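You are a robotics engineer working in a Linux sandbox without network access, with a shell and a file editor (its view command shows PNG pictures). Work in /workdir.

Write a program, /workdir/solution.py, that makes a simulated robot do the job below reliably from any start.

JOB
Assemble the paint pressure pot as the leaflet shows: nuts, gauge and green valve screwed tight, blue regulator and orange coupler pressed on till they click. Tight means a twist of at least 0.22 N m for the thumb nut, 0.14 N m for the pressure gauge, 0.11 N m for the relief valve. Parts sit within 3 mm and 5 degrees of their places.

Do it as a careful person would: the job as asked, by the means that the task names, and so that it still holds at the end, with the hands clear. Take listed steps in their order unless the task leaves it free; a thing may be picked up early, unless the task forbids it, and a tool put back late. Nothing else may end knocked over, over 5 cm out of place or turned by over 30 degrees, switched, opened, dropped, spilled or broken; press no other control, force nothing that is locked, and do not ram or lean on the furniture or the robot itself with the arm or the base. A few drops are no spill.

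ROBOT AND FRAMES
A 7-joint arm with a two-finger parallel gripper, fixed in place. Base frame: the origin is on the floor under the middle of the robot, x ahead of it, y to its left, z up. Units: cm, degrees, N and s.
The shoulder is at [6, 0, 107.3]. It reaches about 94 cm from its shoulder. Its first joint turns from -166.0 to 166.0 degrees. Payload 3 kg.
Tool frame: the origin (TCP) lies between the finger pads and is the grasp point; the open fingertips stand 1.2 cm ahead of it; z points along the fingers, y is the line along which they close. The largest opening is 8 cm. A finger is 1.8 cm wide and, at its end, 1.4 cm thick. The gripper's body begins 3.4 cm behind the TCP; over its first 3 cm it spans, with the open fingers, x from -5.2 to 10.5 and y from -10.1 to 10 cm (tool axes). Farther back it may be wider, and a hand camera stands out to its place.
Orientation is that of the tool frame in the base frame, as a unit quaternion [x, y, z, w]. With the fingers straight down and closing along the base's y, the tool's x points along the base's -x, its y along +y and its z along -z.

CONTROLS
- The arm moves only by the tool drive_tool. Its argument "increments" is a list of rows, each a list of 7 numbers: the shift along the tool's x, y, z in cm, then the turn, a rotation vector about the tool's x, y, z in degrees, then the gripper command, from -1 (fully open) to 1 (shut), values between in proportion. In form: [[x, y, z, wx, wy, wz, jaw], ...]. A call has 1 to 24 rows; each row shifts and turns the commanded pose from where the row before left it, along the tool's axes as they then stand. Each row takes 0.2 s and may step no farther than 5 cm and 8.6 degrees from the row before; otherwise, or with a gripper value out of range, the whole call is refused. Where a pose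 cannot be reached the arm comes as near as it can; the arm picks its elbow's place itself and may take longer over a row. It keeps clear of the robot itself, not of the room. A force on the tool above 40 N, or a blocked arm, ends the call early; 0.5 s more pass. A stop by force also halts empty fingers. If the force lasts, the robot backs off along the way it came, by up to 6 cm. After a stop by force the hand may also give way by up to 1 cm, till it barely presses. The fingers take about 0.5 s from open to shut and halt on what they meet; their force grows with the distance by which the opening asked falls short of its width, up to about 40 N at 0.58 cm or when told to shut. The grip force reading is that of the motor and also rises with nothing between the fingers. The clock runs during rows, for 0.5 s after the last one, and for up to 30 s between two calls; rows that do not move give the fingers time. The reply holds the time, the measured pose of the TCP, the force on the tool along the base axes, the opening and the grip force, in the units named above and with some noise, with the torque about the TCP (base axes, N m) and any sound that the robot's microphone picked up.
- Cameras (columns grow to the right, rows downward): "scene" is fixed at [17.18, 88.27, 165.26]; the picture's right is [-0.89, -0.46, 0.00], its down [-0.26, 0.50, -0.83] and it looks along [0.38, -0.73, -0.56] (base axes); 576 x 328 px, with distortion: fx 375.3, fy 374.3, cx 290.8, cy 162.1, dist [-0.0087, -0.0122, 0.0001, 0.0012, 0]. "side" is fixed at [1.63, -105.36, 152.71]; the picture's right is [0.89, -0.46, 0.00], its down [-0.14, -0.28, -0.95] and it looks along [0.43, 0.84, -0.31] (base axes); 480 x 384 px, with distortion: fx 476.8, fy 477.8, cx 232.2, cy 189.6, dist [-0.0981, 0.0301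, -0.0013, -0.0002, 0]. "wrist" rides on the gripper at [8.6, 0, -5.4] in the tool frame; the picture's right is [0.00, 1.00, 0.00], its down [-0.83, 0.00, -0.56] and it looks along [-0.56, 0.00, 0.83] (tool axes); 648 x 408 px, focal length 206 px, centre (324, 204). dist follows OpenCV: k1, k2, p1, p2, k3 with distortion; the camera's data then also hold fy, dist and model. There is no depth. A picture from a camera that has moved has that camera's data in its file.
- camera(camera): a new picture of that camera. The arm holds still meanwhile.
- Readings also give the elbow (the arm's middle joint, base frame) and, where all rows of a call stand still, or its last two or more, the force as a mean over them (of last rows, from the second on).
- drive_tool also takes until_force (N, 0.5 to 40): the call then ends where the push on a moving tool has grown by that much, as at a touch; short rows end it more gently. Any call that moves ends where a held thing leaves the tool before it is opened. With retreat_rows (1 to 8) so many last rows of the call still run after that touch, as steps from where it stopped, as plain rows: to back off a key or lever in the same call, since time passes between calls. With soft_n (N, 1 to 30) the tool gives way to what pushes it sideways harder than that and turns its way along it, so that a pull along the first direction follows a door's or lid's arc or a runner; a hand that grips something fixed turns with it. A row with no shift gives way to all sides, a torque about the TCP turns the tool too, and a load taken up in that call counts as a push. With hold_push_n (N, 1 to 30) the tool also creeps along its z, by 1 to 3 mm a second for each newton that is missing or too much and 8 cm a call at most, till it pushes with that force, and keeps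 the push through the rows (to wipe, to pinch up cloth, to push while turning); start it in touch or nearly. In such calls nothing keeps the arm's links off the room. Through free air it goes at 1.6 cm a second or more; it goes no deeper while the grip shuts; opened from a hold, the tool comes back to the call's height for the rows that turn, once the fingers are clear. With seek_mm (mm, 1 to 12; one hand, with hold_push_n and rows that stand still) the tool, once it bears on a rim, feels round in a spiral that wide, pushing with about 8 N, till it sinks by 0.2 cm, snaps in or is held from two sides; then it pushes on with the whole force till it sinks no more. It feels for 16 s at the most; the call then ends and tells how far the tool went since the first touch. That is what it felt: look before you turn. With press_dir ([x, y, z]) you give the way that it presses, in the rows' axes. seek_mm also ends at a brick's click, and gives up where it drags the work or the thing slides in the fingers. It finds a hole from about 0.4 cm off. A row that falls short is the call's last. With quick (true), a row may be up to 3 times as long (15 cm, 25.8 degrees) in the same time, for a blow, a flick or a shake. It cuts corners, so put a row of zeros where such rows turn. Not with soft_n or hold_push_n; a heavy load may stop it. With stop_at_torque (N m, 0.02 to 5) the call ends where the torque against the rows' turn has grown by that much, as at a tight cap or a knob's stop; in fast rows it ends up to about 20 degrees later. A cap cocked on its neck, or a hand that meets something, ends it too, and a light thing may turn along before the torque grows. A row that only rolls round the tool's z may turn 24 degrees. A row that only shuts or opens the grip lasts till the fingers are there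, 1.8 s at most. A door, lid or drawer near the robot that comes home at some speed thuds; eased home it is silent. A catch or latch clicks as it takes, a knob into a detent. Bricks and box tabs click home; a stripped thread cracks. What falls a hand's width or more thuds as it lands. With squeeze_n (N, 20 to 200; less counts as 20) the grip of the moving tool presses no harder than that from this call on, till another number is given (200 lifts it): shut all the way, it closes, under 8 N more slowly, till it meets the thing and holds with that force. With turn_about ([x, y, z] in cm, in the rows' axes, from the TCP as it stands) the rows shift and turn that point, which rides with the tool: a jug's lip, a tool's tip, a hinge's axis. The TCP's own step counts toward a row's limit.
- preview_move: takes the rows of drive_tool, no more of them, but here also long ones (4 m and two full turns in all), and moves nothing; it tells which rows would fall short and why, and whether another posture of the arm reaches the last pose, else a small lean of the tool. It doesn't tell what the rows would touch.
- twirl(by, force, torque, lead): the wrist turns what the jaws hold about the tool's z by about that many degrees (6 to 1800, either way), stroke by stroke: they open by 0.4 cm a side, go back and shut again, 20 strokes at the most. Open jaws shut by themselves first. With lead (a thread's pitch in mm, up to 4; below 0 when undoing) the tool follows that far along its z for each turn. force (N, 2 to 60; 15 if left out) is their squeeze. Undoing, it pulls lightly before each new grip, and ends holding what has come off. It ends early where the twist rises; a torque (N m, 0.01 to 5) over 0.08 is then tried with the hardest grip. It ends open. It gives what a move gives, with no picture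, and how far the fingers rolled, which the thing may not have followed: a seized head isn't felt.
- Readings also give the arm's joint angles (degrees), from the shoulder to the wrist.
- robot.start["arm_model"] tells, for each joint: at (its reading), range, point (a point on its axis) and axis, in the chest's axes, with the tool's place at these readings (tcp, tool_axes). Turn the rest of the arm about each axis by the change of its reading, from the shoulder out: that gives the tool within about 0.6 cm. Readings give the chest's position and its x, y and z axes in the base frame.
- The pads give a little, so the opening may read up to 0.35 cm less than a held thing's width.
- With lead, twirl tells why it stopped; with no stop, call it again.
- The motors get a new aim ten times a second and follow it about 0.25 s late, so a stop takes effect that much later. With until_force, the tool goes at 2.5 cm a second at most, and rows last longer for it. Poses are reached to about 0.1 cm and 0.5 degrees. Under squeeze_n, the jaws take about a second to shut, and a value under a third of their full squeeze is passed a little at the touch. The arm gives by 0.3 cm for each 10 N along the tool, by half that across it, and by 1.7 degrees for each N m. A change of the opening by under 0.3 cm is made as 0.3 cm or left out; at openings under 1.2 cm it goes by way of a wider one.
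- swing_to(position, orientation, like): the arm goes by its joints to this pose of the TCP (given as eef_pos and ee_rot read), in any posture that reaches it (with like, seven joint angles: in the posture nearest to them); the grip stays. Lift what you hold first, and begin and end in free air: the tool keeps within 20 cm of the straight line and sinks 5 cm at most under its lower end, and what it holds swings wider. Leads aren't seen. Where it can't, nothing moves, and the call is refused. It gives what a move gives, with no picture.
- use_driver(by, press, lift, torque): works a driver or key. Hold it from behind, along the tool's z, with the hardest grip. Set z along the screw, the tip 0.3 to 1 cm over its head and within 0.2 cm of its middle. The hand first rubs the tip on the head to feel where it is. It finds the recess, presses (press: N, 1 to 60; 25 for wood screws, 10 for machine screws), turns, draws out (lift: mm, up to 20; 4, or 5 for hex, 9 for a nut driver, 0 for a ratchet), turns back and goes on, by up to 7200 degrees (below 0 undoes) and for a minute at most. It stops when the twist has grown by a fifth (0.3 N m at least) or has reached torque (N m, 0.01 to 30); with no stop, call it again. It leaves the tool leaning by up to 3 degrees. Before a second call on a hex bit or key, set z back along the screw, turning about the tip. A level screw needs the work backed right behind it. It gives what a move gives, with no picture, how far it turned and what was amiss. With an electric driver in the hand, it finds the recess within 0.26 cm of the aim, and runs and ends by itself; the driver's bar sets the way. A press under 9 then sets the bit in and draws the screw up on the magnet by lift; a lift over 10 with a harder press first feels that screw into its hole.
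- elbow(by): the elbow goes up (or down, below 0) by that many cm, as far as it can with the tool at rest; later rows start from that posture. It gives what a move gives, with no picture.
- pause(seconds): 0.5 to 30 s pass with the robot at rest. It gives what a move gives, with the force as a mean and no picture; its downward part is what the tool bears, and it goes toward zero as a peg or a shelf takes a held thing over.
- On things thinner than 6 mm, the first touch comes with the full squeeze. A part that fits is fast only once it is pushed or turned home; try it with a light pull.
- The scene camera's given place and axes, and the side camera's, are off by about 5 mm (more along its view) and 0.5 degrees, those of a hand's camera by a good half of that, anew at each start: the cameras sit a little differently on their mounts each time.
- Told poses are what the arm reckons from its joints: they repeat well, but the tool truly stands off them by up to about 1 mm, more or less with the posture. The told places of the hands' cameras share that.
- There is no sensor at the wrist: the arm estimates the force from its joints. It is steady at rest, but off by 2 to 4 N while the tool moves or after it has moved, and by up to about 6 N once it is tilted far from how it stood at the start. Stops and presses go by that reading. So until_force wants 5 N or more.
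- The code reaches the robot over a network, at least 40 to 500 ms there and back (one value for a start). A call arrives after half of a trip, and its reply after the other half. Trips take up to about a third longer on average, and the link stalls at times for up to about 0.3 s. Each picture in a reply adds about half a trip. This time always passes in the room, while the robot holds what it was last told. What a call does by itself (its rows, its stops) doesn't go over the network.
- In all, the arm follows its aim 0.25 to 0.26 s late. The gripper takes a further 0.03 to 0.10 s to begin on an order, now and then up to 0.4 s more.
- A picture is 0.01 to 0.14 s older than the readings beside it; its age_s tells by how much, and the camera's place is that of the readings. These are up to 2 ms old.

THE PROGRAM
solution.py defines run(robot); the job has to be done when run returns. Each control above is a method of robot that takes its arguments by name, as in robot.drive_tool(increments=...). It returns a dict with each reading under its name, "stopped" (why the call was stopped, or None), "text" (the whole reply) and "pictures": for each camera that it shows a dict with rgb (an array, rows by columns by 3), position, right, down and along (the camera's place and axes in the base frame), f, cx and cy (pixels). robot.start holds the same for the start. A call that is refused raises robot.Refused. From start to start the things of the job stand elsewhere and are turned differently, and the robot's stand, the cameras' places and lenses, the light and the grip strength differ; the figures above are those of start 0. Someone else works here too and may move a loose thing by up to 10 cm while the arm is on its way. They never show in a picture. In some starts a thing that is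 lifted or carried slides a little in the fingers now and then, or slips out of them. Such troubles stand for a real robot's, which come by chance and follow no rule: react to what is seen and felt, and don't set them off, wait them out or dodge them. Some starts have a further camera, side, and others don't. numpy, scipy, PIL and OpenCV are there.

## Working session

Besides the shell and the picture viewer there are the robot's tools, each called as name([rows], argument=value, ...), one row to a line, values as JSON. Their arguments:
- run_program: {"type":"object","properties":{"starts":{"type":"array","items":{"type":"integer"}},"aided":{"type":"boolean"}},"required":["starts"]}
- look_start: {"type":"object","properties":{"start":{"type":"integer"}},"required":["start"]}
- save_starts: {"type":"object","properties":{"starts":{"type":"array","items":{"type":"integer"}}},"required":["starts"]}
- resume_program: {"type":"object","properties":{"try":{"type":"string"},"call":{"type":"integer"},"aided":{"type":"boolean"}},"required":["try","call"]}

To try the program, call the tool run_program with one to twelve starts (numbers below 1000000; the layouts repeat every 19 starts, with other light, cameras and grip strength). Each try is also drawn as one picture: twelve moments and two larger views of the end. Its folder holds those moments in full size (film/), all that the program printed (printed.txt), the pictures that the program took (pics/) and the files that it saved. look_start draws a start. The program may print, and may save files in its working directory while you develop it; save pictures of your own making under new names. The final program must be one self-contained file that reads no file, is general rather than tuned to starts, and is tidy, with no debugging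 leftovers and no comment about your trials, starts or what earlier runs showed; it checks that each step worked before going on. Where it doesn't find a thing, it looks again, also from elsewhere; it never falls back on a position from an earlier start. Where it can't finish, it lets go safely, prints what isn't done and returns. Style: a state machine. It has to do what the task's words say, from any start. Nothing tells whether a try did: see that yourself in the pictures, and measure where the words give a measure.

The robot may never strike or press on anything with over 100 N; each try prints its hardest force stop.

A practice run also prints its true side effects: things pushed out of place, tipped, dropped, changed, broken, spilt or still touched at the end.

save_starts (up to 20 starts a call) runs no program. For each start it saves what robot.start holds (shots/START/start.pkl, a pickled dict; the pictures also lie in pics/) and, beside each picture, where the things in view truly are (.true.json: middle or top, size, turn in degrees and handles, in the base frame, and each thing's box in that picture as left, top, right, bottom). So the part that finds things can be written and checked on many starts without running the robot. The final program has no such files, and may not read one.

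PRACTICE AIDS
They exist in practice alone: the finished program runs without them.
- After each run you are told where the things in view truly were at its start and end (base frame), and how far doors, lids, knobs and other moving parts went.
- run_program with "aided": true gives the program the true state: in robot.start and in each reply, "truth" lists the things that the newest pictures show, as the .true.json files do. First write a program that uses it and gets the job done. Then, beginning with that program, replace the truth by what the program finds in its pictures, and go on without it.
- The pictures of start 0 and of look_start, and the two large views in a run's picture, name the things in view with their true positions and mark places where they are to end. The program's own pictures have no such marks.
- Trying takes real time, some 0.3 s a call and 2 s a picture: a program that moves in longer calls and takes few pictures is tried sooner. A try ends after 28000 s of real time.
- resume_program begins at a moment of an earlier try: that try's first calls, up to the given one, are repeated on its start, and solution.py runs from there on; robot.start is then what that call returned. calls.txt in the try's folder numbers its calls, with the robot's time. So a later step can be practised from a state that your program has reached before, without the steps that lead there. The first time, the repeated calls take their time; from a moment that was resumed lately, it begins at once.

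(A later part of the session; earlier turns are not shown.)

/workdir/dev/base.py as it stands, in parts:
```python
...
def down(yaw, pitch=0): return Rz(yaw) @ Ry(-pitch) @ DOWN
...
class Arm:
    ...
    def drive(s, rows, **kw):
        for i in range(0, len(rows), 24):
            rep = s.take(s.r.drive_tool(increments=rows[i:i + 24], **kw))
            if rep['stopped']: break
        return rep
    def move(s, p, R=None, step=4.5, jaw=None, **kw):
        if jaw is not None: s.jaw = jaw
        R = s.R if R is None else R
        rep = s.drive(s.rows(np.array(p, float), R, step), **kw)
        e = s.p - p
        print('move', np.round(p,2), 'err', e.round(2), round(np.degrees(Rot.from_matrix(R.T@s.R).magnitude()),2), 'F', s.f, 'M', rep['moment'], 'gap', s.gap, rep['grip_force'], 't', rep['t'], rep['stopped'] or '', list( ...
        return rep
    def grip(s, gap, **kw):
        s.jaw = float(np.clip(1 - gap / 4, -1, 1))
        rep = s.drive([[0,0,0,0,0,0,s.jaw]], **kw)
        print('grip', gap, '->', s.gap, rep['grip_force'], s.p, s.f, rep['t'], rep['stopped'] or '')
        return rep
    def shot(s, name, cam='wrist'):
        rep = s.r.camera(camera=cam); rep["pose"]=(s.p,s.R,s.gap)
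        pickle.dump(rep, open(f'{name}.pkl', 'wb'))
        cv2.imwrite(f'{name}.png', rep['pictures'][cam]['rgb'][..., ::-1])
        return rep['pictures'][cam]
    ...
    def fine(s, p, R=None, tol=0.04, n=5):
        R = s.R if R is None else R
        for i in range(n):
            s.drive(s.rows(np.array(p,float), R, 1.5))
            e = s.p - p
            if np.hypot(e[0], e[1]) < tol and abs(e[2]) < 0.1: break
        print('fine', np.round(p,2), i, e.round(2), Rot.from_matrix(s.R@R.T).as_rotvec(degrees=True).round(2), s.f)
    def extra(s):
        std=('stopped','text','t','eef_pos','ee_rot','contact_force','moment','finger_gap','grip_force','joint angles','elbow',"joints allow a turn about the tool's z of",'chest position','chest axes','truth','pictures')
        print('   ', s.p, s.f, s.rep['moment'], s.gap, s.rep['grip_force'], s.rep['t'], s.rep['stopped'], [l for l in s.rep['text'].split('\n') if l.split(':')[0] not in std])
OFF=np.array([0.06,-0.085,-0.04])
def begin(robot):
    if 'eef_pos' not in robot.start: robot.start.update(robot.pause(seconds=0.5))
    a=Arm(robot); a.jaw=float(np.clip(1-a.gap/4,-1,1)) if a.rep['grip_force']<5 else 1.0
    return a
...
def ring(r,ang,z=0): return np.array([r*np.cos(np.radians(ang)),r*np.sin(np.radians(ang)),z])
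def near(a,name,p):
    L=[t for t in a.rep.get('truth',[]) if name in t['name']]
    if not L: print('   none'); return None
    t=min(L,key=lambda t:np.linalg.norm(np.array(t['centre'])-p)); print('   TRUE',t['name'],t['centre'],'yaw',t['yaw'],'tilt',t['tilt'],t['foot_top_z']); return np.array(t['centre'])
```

View /workdir/v/a.png

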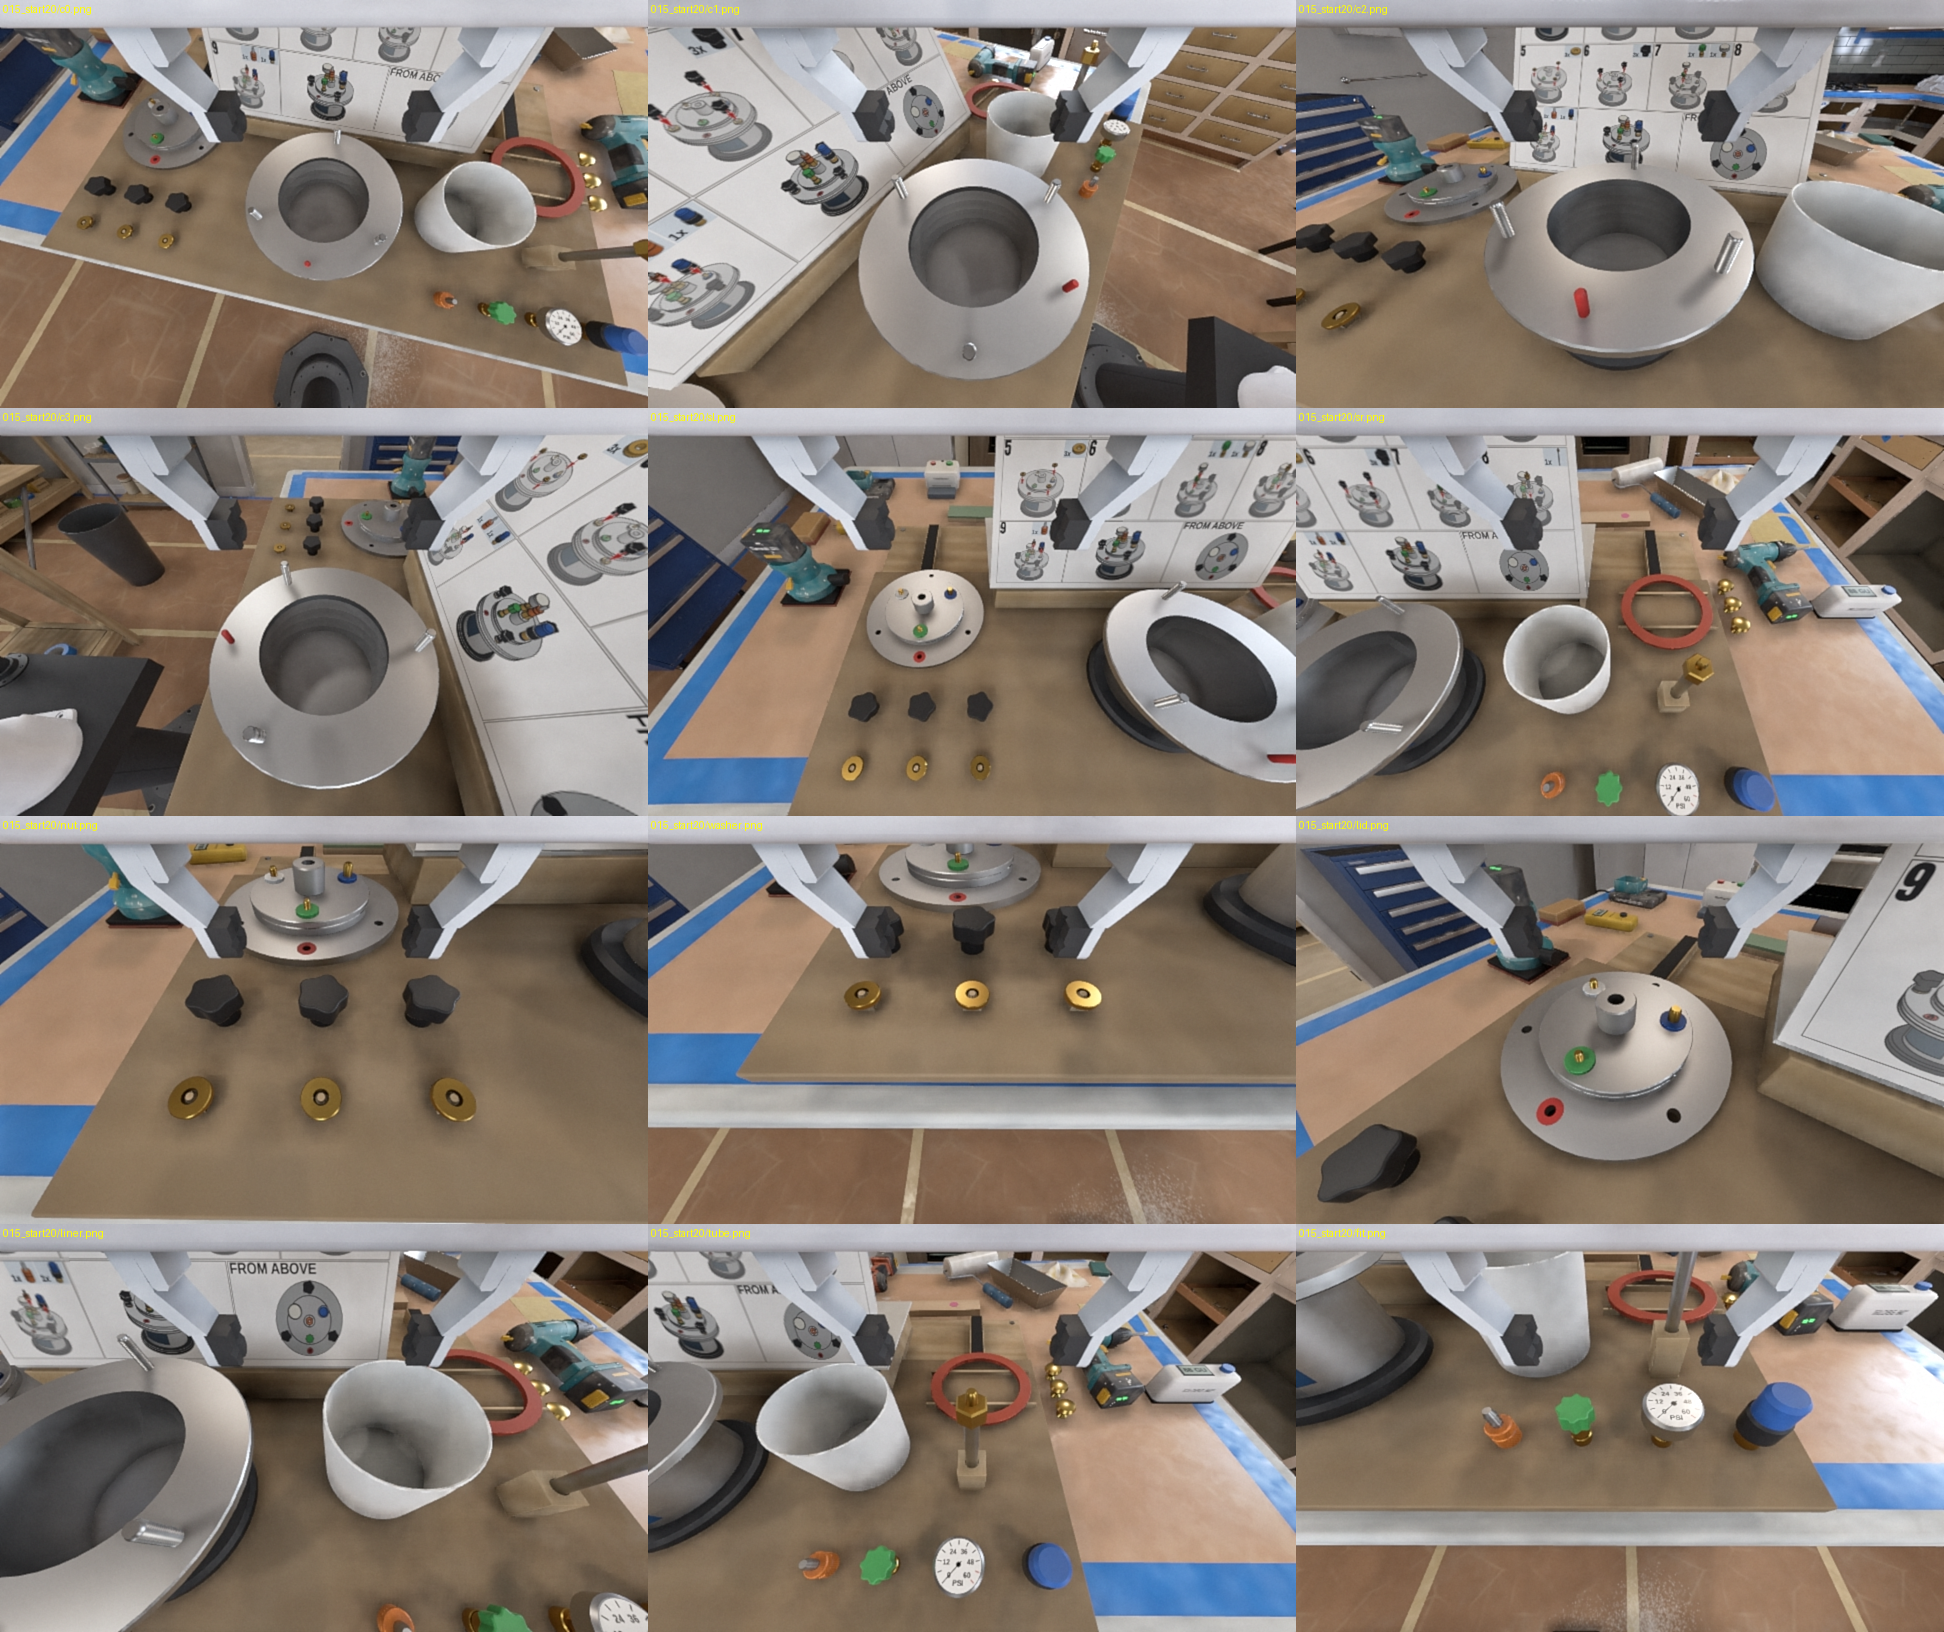

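View /workdir/v/b.png

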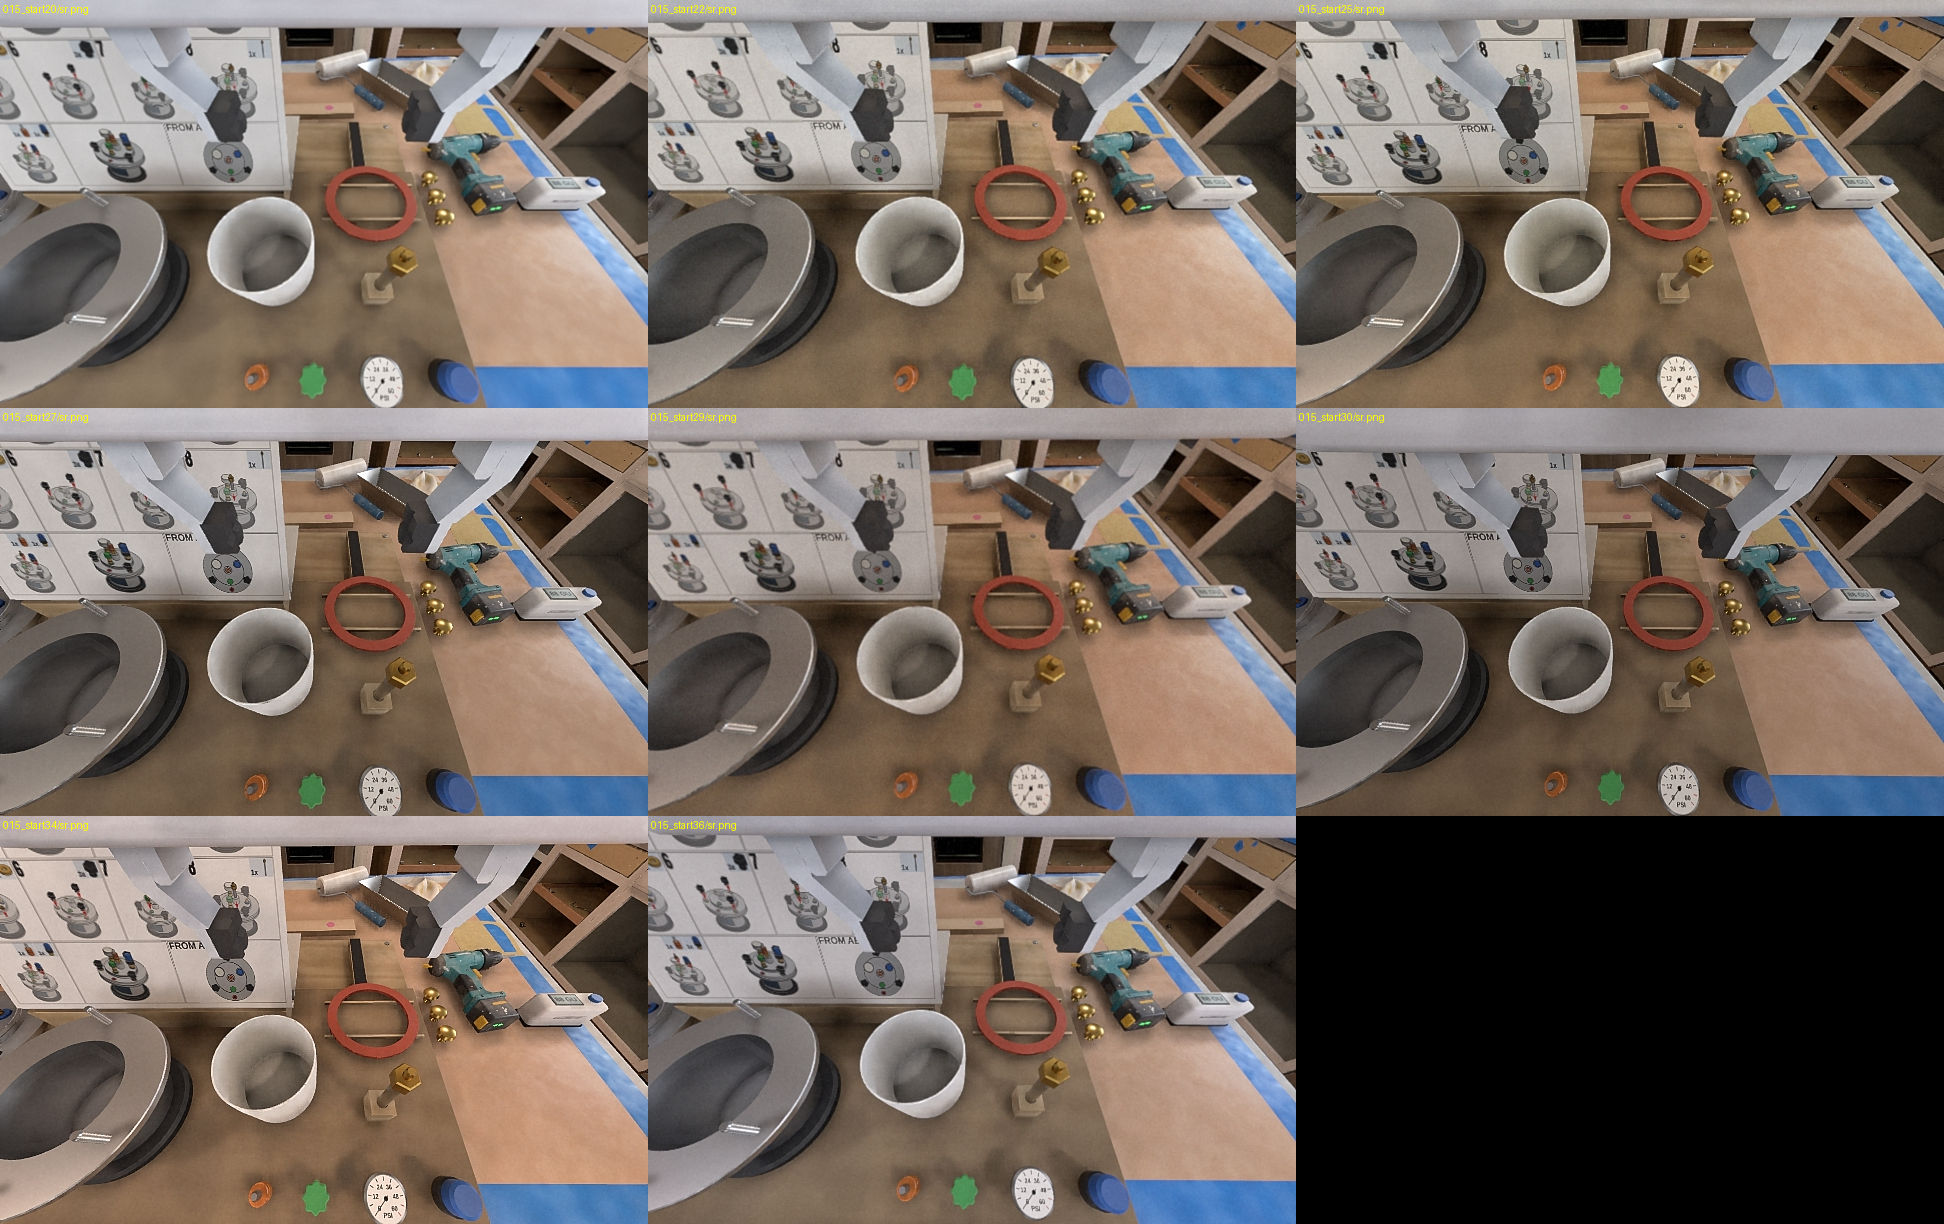

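View /workdir/v/c.png

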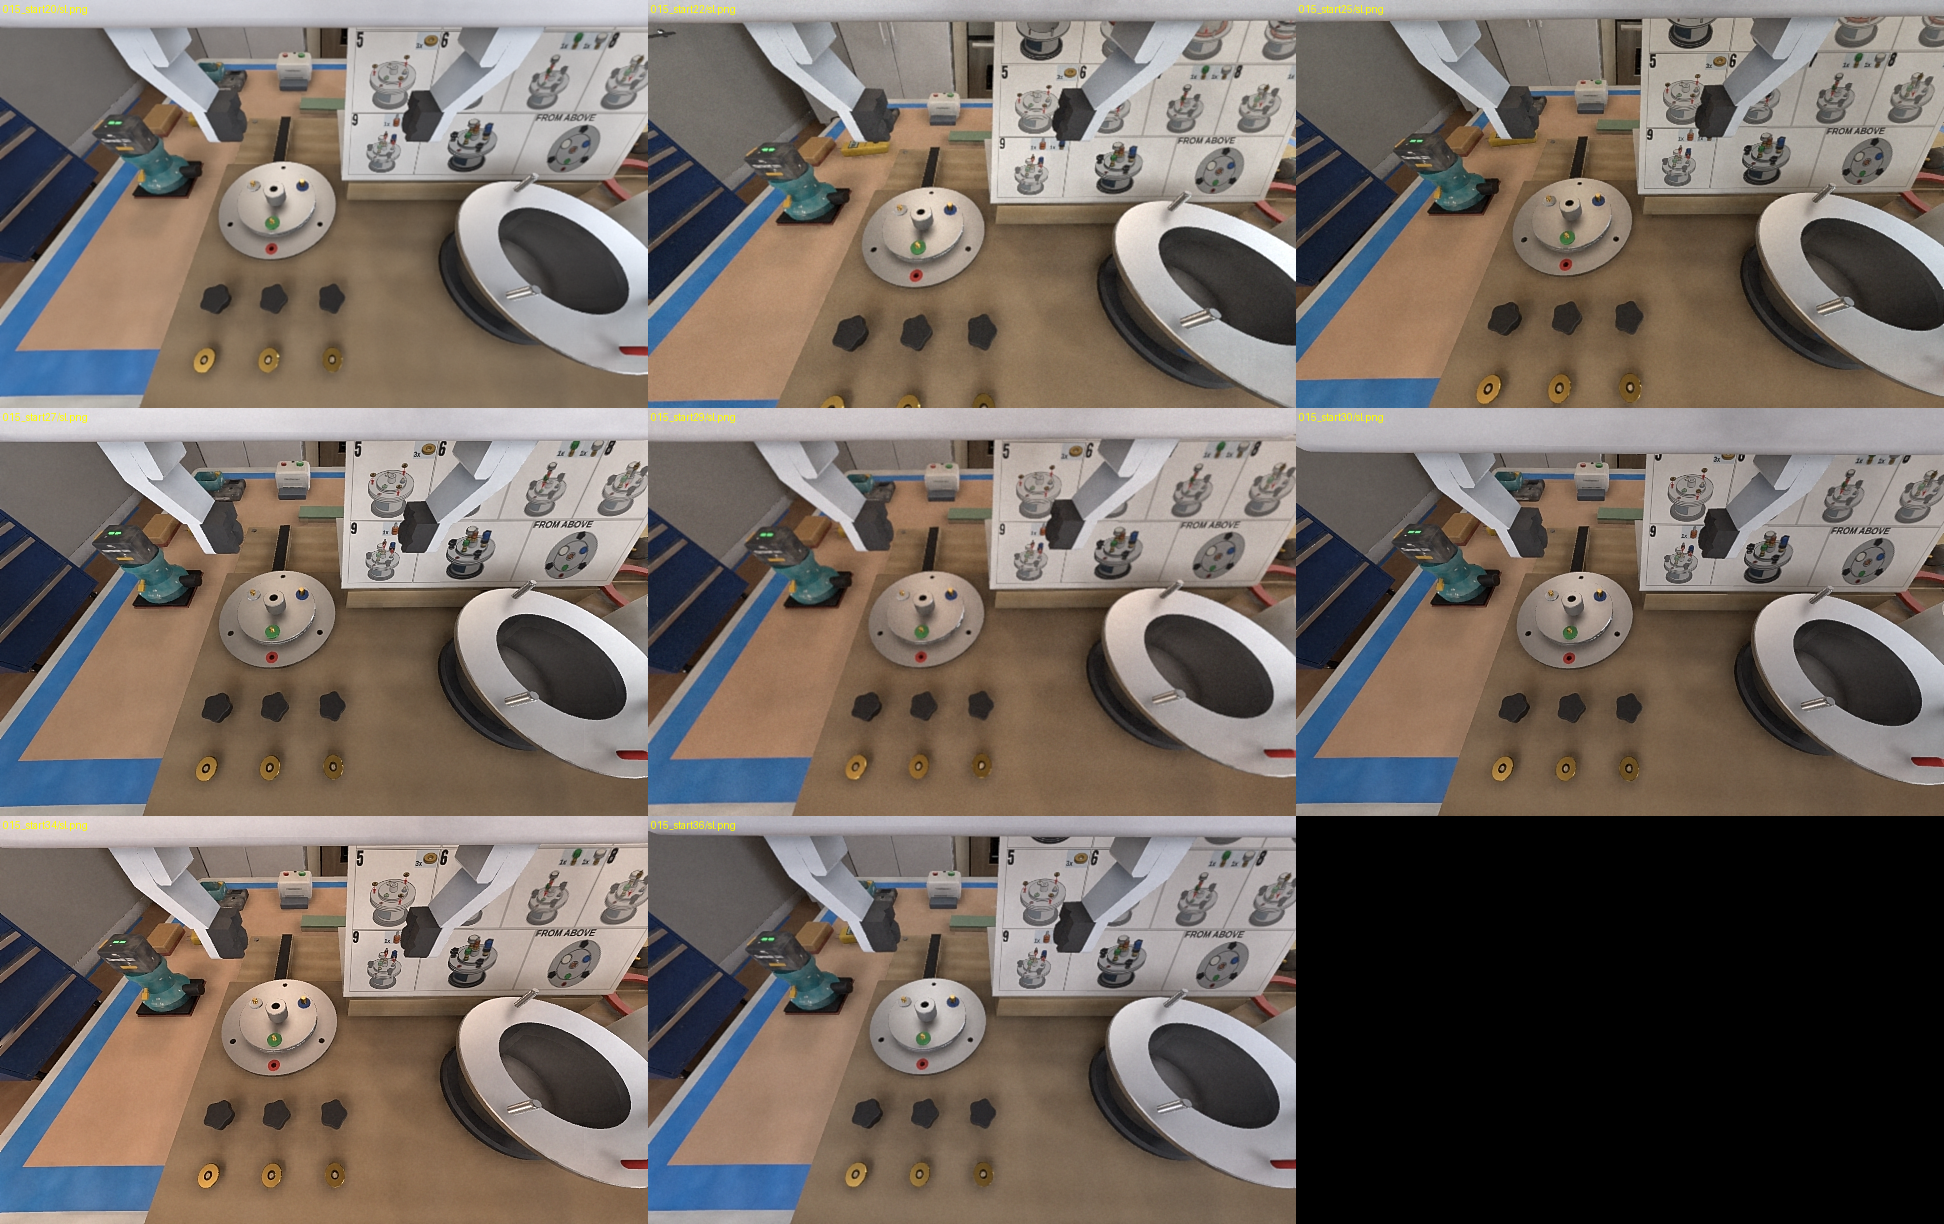

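```bash
cd /workdir; sed -n '60,80p' runs/009_start0/calls.txt | cut -c1-220; python3 - <<'E'
import json,glob
for f in sorted(glob.glob('shots/0/pics/*.true.json')):
    d=json.load(open(f)); 
    L=d if isinstance(d,list) else d.get('things',d)
    print(f)
    for t in L: print(json.dumps(t)[:330])
    break
E
tail -30 runs/014_start0/solution.py; tail -12 runs/009_start0/printed.txt | cut -c1-250
```

```text
60 83.0 s camera
61 85.8 s drive_tool
62 88.7 s drive_tool
63 90.2 s drive_tool
64 91.3 s drive_tool
65 91.7 s camera
66 93.6 s drive_tool
67 94.0 s camera
68 95.5 s drive_tool
69 96.6 s drive_tool
70 98.5 s drive_tool
71 98.9 s camera
shots/0/pics/000_scene.true.json
{"name": "lid gasket", "centre": [75.0, -22.3, 98.7], "size": [15.1, 15.1, 0.6], "yaw": -90.0, "tilt": 0, "foot_top_z": [98.4, 99.0], "box": [275, 110, 313, 130]}
{"name": "pot liner", "centre": [64.0, -8.0, 102.3], "size": [10.9, 10.9, 9.4], "yaw": -90.0, "tilt": 0, "foot_top_z": [97.6, 107.0], "box": [287, 116, 321, 151]}
{"name": "pot lid", "centre": [72.5, 43.0, 99.9], "size": [19.2, 19.2, 4.6], "yaw": -90.0, "tilt": 0, "foot_top_z": [97.6, 102.2], "box": [140, 209, 220, 268]}
{"name": "brass washer", "centre": [51.5, 48.5, 98.5], "size": [2.2, 2.2, 0.4], "yaw": -90.0, "tilt": 0, "foot_top_z": [98.3, 98.7], "box": [233, 279, 243, 288]}
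{"name": "brass washer", "centre": [51.5, 41.5, 98.5], "size": [2.2, 2.2, 0.4], "yaw": -90.0, "tilt": 0, "foot_top_z": [98.3, 98.7], "box": [251, 257, 261, 265]}
{"name": "brass washer", "centre": [51.5, 34.5, 98.5], "size": [2.2, 2.2, 0.4], "yaw": -90.0, "tilt": 0, "foot_top_z": [98.3, 98.7], "box": [267, 237, 276, 245]}
{"name": "pickup tube", "centre": [60.5, -21.0, 104.8], "size": [2.3, 2.0, 14.4], "yaw": -90.0, "tilt": 0, "foot_top_z": [97.6, 112.0], "box": [327, 96, 333, 123]}
{"name": "thumb nut", "centre": [57.5, 48.3, 98.9], "size": [3.1, 3.2, 2.7], "yaw": -90.0, "tilt": 0, "foot_top_z": [97.6, 100.3], "box": [208, 263, 223, 279]}
{"name": "thumb nut", "centre": [57.5, 41.3, 98.9], "size": [3.1, 3.2, 2.7], "yaw": -90.0, "tilt": 0, "foot_top_z": [97.6, 100.3], "box": [227, 242, 241, 258]}
{"name": "thumb nut", "centre": [57.5, 34.3, 98.9], "size": [3.1, 3.2, 2.7], "yaw": -90.0, "tilt": 0, "foot_top_z": [97.6, 100.3], "box": [243, 224, 257, 238]}
{"name": "pressure gauge", "centre": [52.0, -20.0, 99.8], "size": [4.0, 4.0, 4.4], "yaw": -90.0, "tilt": 0, "foot_top_z": [97.6, 102.0], "box": [345, 126, 357, 141]}
{"name": "relief valve", "centre": [52.0, -13.5, 99.6], "size": [2.6, 2.6, 4.0], "yaw": -90.0, "tilt": 0, "foot_top_z": [97.6, 101.6], "box": [340, 137, 348, 150]}
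{"name": "air regulator", "centre": [52.0, -27.0, 100.2], "size": [3.2, 3.2, 5.3], "yaw": -90.0, "tilt": 0, "foot_top_z": [97.6, 102.9], "box": [353, 116, 363, 132]}
{"name": "hose coupler", "centre": [52.0, -7.5, 99.4], "size": [2.0, 2.0, 3.6], "yaw": -90.0, "tilt": 0, "foot_top_z": [97.6, 101.2], "box": [333, 148, 339, 159]}
            j=j7(); roll(288,1,stop_at_torque=tq); print('stroke',k,round(j7()-j)); a.extra(); near(a,name,a.p); clock()
            c[2]-=pitch*(j7()-j)/360
            if a.rep['stopped']: break
        a.grip(width+0.9); return c
    def body():
        a.move([62.5,11.5,123],down(0)); a.shot('top'); return near(a,'pot lid',a.p)+OFF+[0,0,-2.3]
    c=screw('nut',[56.46,18.40,111.7],3.2,0.125,20,0.15)
    near(a,'pot body',a.p)
    roll(0-j7(),a.jaw)
    a.take(robot.twirl(by=180,force=15,torque=0.38,lead=1.25)); a.extra(); near(a,'nut',a.p)
    y0=yaw_of(a.R)
    for d in (0,18,36,54):
        a.grip(4); a.move(c,down(y0+d)); a.grip(0,squeeze_n=20)
    a.grip(4); a.move(c+[0,0,8]); clock()
    for name,p,h,w,ang,pitch in (('valve',(52,-13.5),4.0,2.6,180,0.1),('gauge',(52,-20),4.4,4.0,60,0.1)):
        L=body(); R=down(0); a.jaw=1-(w+1.4)/4
        g=np.array([*p,97.6+h-0.1])+[0.07,-0.08,-0.02]
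        a.move([52,-14,120],R); a.move(g+[0,0,4],R); a.shot(name+'a'); a.fine(g,R,n=2); a.grip(0,squeeze_n=20)
        s=L+ring(4.7,ang,2.6+h-0.1)
        a.move(g+[0,0,22],R); a.move(s+[0,0,5],R); a.fine(s+[0,0,1.3],R,n=3); a.shot(name+'b'); near(a,name,a.p)
        a.move(s,R,step=0.2,until_force=5); a.shot(name+'c'); near(a,name,a.p)
        a.drive([[0,0,0,0,0,0,1]]*4,hold_push_n=4,seek_mm=3); a.extra(); near(a,name,a.p)
        c=a.p.copy(); roll(90,1); a.extra(); near(a,name,a.p)
        c=screw(name,c,w,pitch,20,0.1)
        roll(0-j7(),a.jaw)
        for tq in ((0.13,0.2,0.3,0.4) if name=='valve' else (0.16,0.25,0.35,0.5,0.7)):
            a.move(c,down(yaw_of(a.R)))
            a.take(robot.twirl(by=120,force=15,torque=tq,lead=1.0)); print(tq); a.extra(); near(a,name,a.p)
        a.move(c+[0,0,6]); clock()
    L=body(); a.jaw=1-3.2/4
fine [ 60.56  11.42 114.01] 1 [-0.01  0.01 -0.01] [ 0.16 -0.18  0.07] [ 0.5 -0.4 -5. ]
   TRUE pot lid [60.6, 11.4, 112.3] yaw -89.0 tilt 1 [109.9, 114.7]
    [ 60.55  11.42 114.  ] [ 0.5 -0.4 -5. ] [0.19, 0.21, -0.27] 3.11 40.2 91.3 None []
move [ 60.56  11.42 111.11] err [0.09 0.06 2.35] 0.46 F [ 2.3  0.5 -5.4] M [0.27, 0.14, -0.44] gap 3.11 39.2 t 93.6 stopped in row 4: the force on the tool changed by as much as was asked; the commanded pose now lies on the row's line, as far along a
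    [ 60.65  11.47 113.46] [ 2.3  0.5 -5.4] [0.27, 0.14, -0.44] 3.11 39.2 93.6 stopped in row 4: the force on the tool changed by as much as was asked; the commanded pose now lies on the row's line, as far along as the tool got ["stopped in row 4: th
   TRUE pot lid [60.6, 11.4, 111.8] yaw -89.0 tilt 1 [109.1, 114.4]
grip 4.6 -> 4.59 0.0 [ 60.57  11.41 113.5 ] [ 0.9 -0.4  0.3] 95.5 
move [ 60.56  11.42 115.76] err [0.02 0.03 0.03] 0.28 F [ 0.3 -2.2 -0.8] M [0.43, 0.28, -0.15] gap 4.59 0.0 t 96.6  [] 
move [ 62.56  11.42 119.76] err [ 0.    0.04 -0.03] 0.47 F [1.7 0.1 0.9] M [0.09, 0.2, -0.14] gap 4.59 0.1 t 98.5  [] 
   TRUE pot lid [60.5, 11.5, 109.7] yaw -89.0 tilt 0 [107.4, 112.0]
   TRUE pot liner [60.6, 11.6, 103.9] yaw -89.0 tilt 0 [99.2, 108.6]
   TRUE lid gasket [60.5, 11.3, 107.1] yaw -90.0 tilt 0 [106.8, 107.4]
```

```bash
cd /workdir; cat dev/base.py > solution.py; cat >> solution.py <<'E'
def run(robot):
    a=begin(robot); a.shot('top'); L=near(a,'pot lid',a.p)+OFF+[0,0,-2.3]
    R=down(0); a.jaw=1-3.6/4
    g=np.array([60.5,-21,97.6+12.7])+[0.07,-0.08,-0.02]
    a.move([58,-21,122],R); a.move(g+[0,0,4],R); a.shot('tubea'); a.fine(g,R,n=2); a.grip(0,squeeze_n=200); a.shot('tubeb'); near(a,'tube',a.p)
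    s=L+[0,0,4.6+12.7]
    a.move(g+[0,0,16],R); a.shot('tubec'); near(a,'tube',a.p); a.move(s+[0,0,2],R); a.fine(s+[0,0,0.4],R,n=3); a.shot('tubed'); near(a,'tube',a.p)
    a.move(s+[0.15,0,0.4],R)
    a.move(s+[0.15,0,-1.5],R,step=0.3,until_force=5); a.shot('tubee'); near(a,'tube',a.p)
    if a.rep['stopped']:
        a.drive([[0,0,0,0,0,0,1]]*4,hold_push_n=4,seek_mm=3); a.extra(); near(a,'tube',a.p)
    a.move(s+[0,0,-12.4],R,step=0.5,until_force=8); a.extra(); a.shot('tubef'); near(a,'tube',a.p); near(a,'pot lid',a.p)
    a.grip(3.2); a.move(a.p+[0,0,8],R); a.shot('tubeg'); near(a,'tube',a.p)
    for name,p,h,w,s0 in (('coupler',(52,-7.5),2.0,2.0,L+[0,0,4.6+1.5]),('regulator',(52,-27),4.9,2.8,L+ring(4.7,300,2.6))):
        a.jaw=1-(w+1.6)/4
        g=np.array([*p,97.6+h])+[0.07,-0.08,-0.02]
        a.move([52,-14,122],R); a.move(g+[0,0,4.5],R); a.shot(name+'a'); a.fine(g-[0,0,0.4],R,n=2); a.grip(0,squeeze_n=200)
        s=s0+[0,0,h-0.4]
        a.move(g+[0,0,22],R); a.move(s+[0,0,5],R); a.fine(s+[0,0,1.5],R,n=3); a.shot(name+'b'); near(a,name,a.p)
        a.move(s,R,step=0.2,until_force=5); a.extra(); a.shot(name+'c'); near(a,name,a.p)
        for f in (5,10,15,20,25,30):
            a.drive([[0,0,0,0,0,0,1]]*6,hold_push_n=f); print(f); a.extra(); near(a,name,a.p)
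            if 'click' in a.rep['text']: break
        a.shot(name+'d'); near(a,name,a.p)
        a.move(a.p+[0,0,0.5],R,step=0.1,until_force=6); a.extra(); near(a,name,a.p)
        a.grip(w+1); a.move(a.p+[0,0,7],R); a.shot(name+'e'); near(a,name,a.p); near(a,'pot lid',a.p)
E
```

```text
(no output)
```

resume_program(try="009_start0", call=71, aided=true)

```text
start 0: the program ran to its end; ended at 210 s after 71 calls; force stops 0; side effects: none; picture: runs/016_start0/film.png
truly, at the start (base frame, cm): lid gasket middle [75.0, -22.3, 98.7], turned -90.0 degrees; pot liner middle [64.0, -8.0, 102.3], turned -90.0 degrees; pot lid middle [72.5, 43.0, 99.9], turned -90.0 degrees; brass washer middle [51.5, 48.5, 98.5], turned -90.0 degrees; brass washer middle [51.5, 41.5, 98.5], turned -90.0 degrees; brass washer middle [51.5, 34.5, 98.5], turned -90.0 degrees; pickup tube middle [60.5, -21.0, 104.8], turned -90.0 degrees; thumb nut middle [57.5, 48.3, 98.9], turned -90.0 degrees; thumb nut middle [57.5, 41.3, 98.9], turned -90.0 degrees; thumb nut middle [57.5, 34.3, 98.9], turned -90.0 degrees; pressure gauge middle [52.0, -20.0, 99.8], turned -90.0 degrees; relief valve middle [52.0, -13.5, 99.6], turned -90.0 degrees; air regulator middle [52.0, -27.0, 100.2], turned -90.0 degrees; hose coupler middle [52.0, -7.5, 99.4], turned -90.0 degrees
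truly, at the end (base frame, cm): pot lid middle [60.5, 11.5, 109.7], turned -89.0 degrees; brass washer middle [51.5, 48.5, 98.5], turned -90.0 degrees; brass washer middle [51.5, 41.5, 98.5], turned -90.0 degrees; brass washer middle [51.5, 34.5, 98.5], turned -90.0 degrees; pickup tube middle [60.4, 11.4, 107.4], turned -90.0 degrees; thumb nut middle [57.5, 48.3, 98.9], turned -90.0 degrees; thumb nut middle [57.5, 41.3, 98.9], turned -90.0 degrees; thumb nut middle [57.5, 34.3, 98.9], turned -90.0 degrees; pressure gauge middle [52.0, -20.0, 99.8], turned -90.0 degrees; relief valve middle [52.0, -13.5, 99.6], turned -90.0 degrees; air regulator middle [62.9, 7.4, 112.7], turned -98.0 degrees; hose coupler middle [60.4, 11.4, 115.4], turned -90.0 degrees; pressure pot body middle [60.5, 11.5, 103.6], turned -90.0 degrees; leaflet middle [83.7, 11.5, 115.4], turned -90.0 degrees; pressure pot work board middle [70.0, 11.5, 97.0], turned -90.0 degrees
truly, parts that move: cordless driver battery catch turns from 0 (shut) to 20 (open) degrees: -0 at the start, -0 to -0 on the way, -0 at the end
 changed by as much as was asked; the commanded pose now lies on the row's line, as far along as the tool got"]
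   TRUE air regulator [62.9, 7.4, 112.8] yaw -96.0 tilt 1 [110.1, 115.5]
5
    [ 62.86   7.4  114.61] [0.7 1.5 4.2] [-0.04, 0.06, 0.07] 3.03 40.0 194.4 None ['mean force: [0.66, 1.58, 3.69]']
   TRUE air regulator [62.9, 7.4, 112.8] yaw -96.0 tilt 1 [110.1, 115.4]
10
    [ 62.86   7.4  114.6 ] [0.4 1.7 8. ] [-0.06, 0.08, 0.07] 3.03 40.2 196.5 None ['mean force: [0.29, 1.6, 8.09]']
   TRUE air regulator [62.9, 7.4, 112.8] yaw -96.0 tilt 0 [110.1, 115.4]
15
    [ 62.86   7.41 114.59] [-0.5  1.6 13.3] [-0.06, 0.12, 0.08] 3.03 39.3 198.5 None ['mean force: [-0.89, 2.1, 13.16]']
   TRUE air regulator [62.9, 7.4, 112.8] yaw -96.0 tilt 0 [110.1, 115.4]
20
    [ 62.87   7.4  114.58] [-2.7  2.7 20.3] [-0.02, 0.18, 0.09] 3.03 39.3 200.6 None ['mean force: [-2.38, 2.78, 18.46]']
   TRUE air regulator [63.0, 7.4, 112.8] yaw -96.0 tilt 0 [110.1, 115.4]
25
    [ 62.89   7.42 114.57] [-1.5  1.4 23.4] [-0.05, 0.15, 0.07] 3.03 39.9 202.8 None ['mean force: [-1.69, 1.55, 22.97]']
   TRUE air regulator [63.0, 7.4, 112.7] yaw -96.0 tilt 1 [110.1, 115.4]
30
    [ 62.89   7.43 114.44] [-2.1  3.  28.1] [0.07, 0.4, 0.01] 3.03 40.1 204.8 None ['mean force: [-2.38, 2.67, 27.3]', 'heard: snap']
   TRUE air regulator [62.9, 7.4, 112.7] yaw -97.0 tilt 0 [110.0, 115.3]
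   TRUE air regulator [62.9, 7.4, 112.7] yaw -97.0 tilt 0 [110.0, 115.3]
move [ 62.89   7.43 114.94] err [-0.02 -0.01 -0.78] 0.34 F [-0.3  0.   1.3] M [0.08, 0.18, 0.01] gap 3.07 40.0 t 206.7 stopped in row 2: the force on the tool changed by as much as was asked; the commanded pose now lies on the row's line, as far along as the tool got [] 
    [ 62.87   7.42 114.16] [-0.3  0.   1.3] [0.08, 0.18, 0.01] 3.07 40.0 206.7 stopped in row 2: the force on the tool changed by as much as was asked; the commanded pose now lies on the row's line, as far along as the tool got ["stopped in row 2: the force on the tool changed by as much as was asked; the commanded pose now lies on the row's line, as far along as the tool got"]
   TRUE air regulator [62.9, 7.4, 112.7] yaw -98.0 tilt 0 [110.0, 115.3]
grip 3.8 -> 3.77 0.1 [ 62.94   7.34 114.17] [0.3 0.7 1. ] 207.9 
move [ 62.94   7.34 121.17] err [-0.01 -0.04  0.  ] 0.5 F [-0.6 -0.7 -0.7] M [0.13, 0.18, -0.19] gap 3.77 0.1 t 209.2  [] 
   TRUE air regulator [62.9, 7.4, 112.7] yaw -98.0 tilt 0 [110.0, 115.3]
   TRUE pot lid [60.5, 11.5, 109.7] yaw -89.0 tilt 0 [107.4, 112.0]
```

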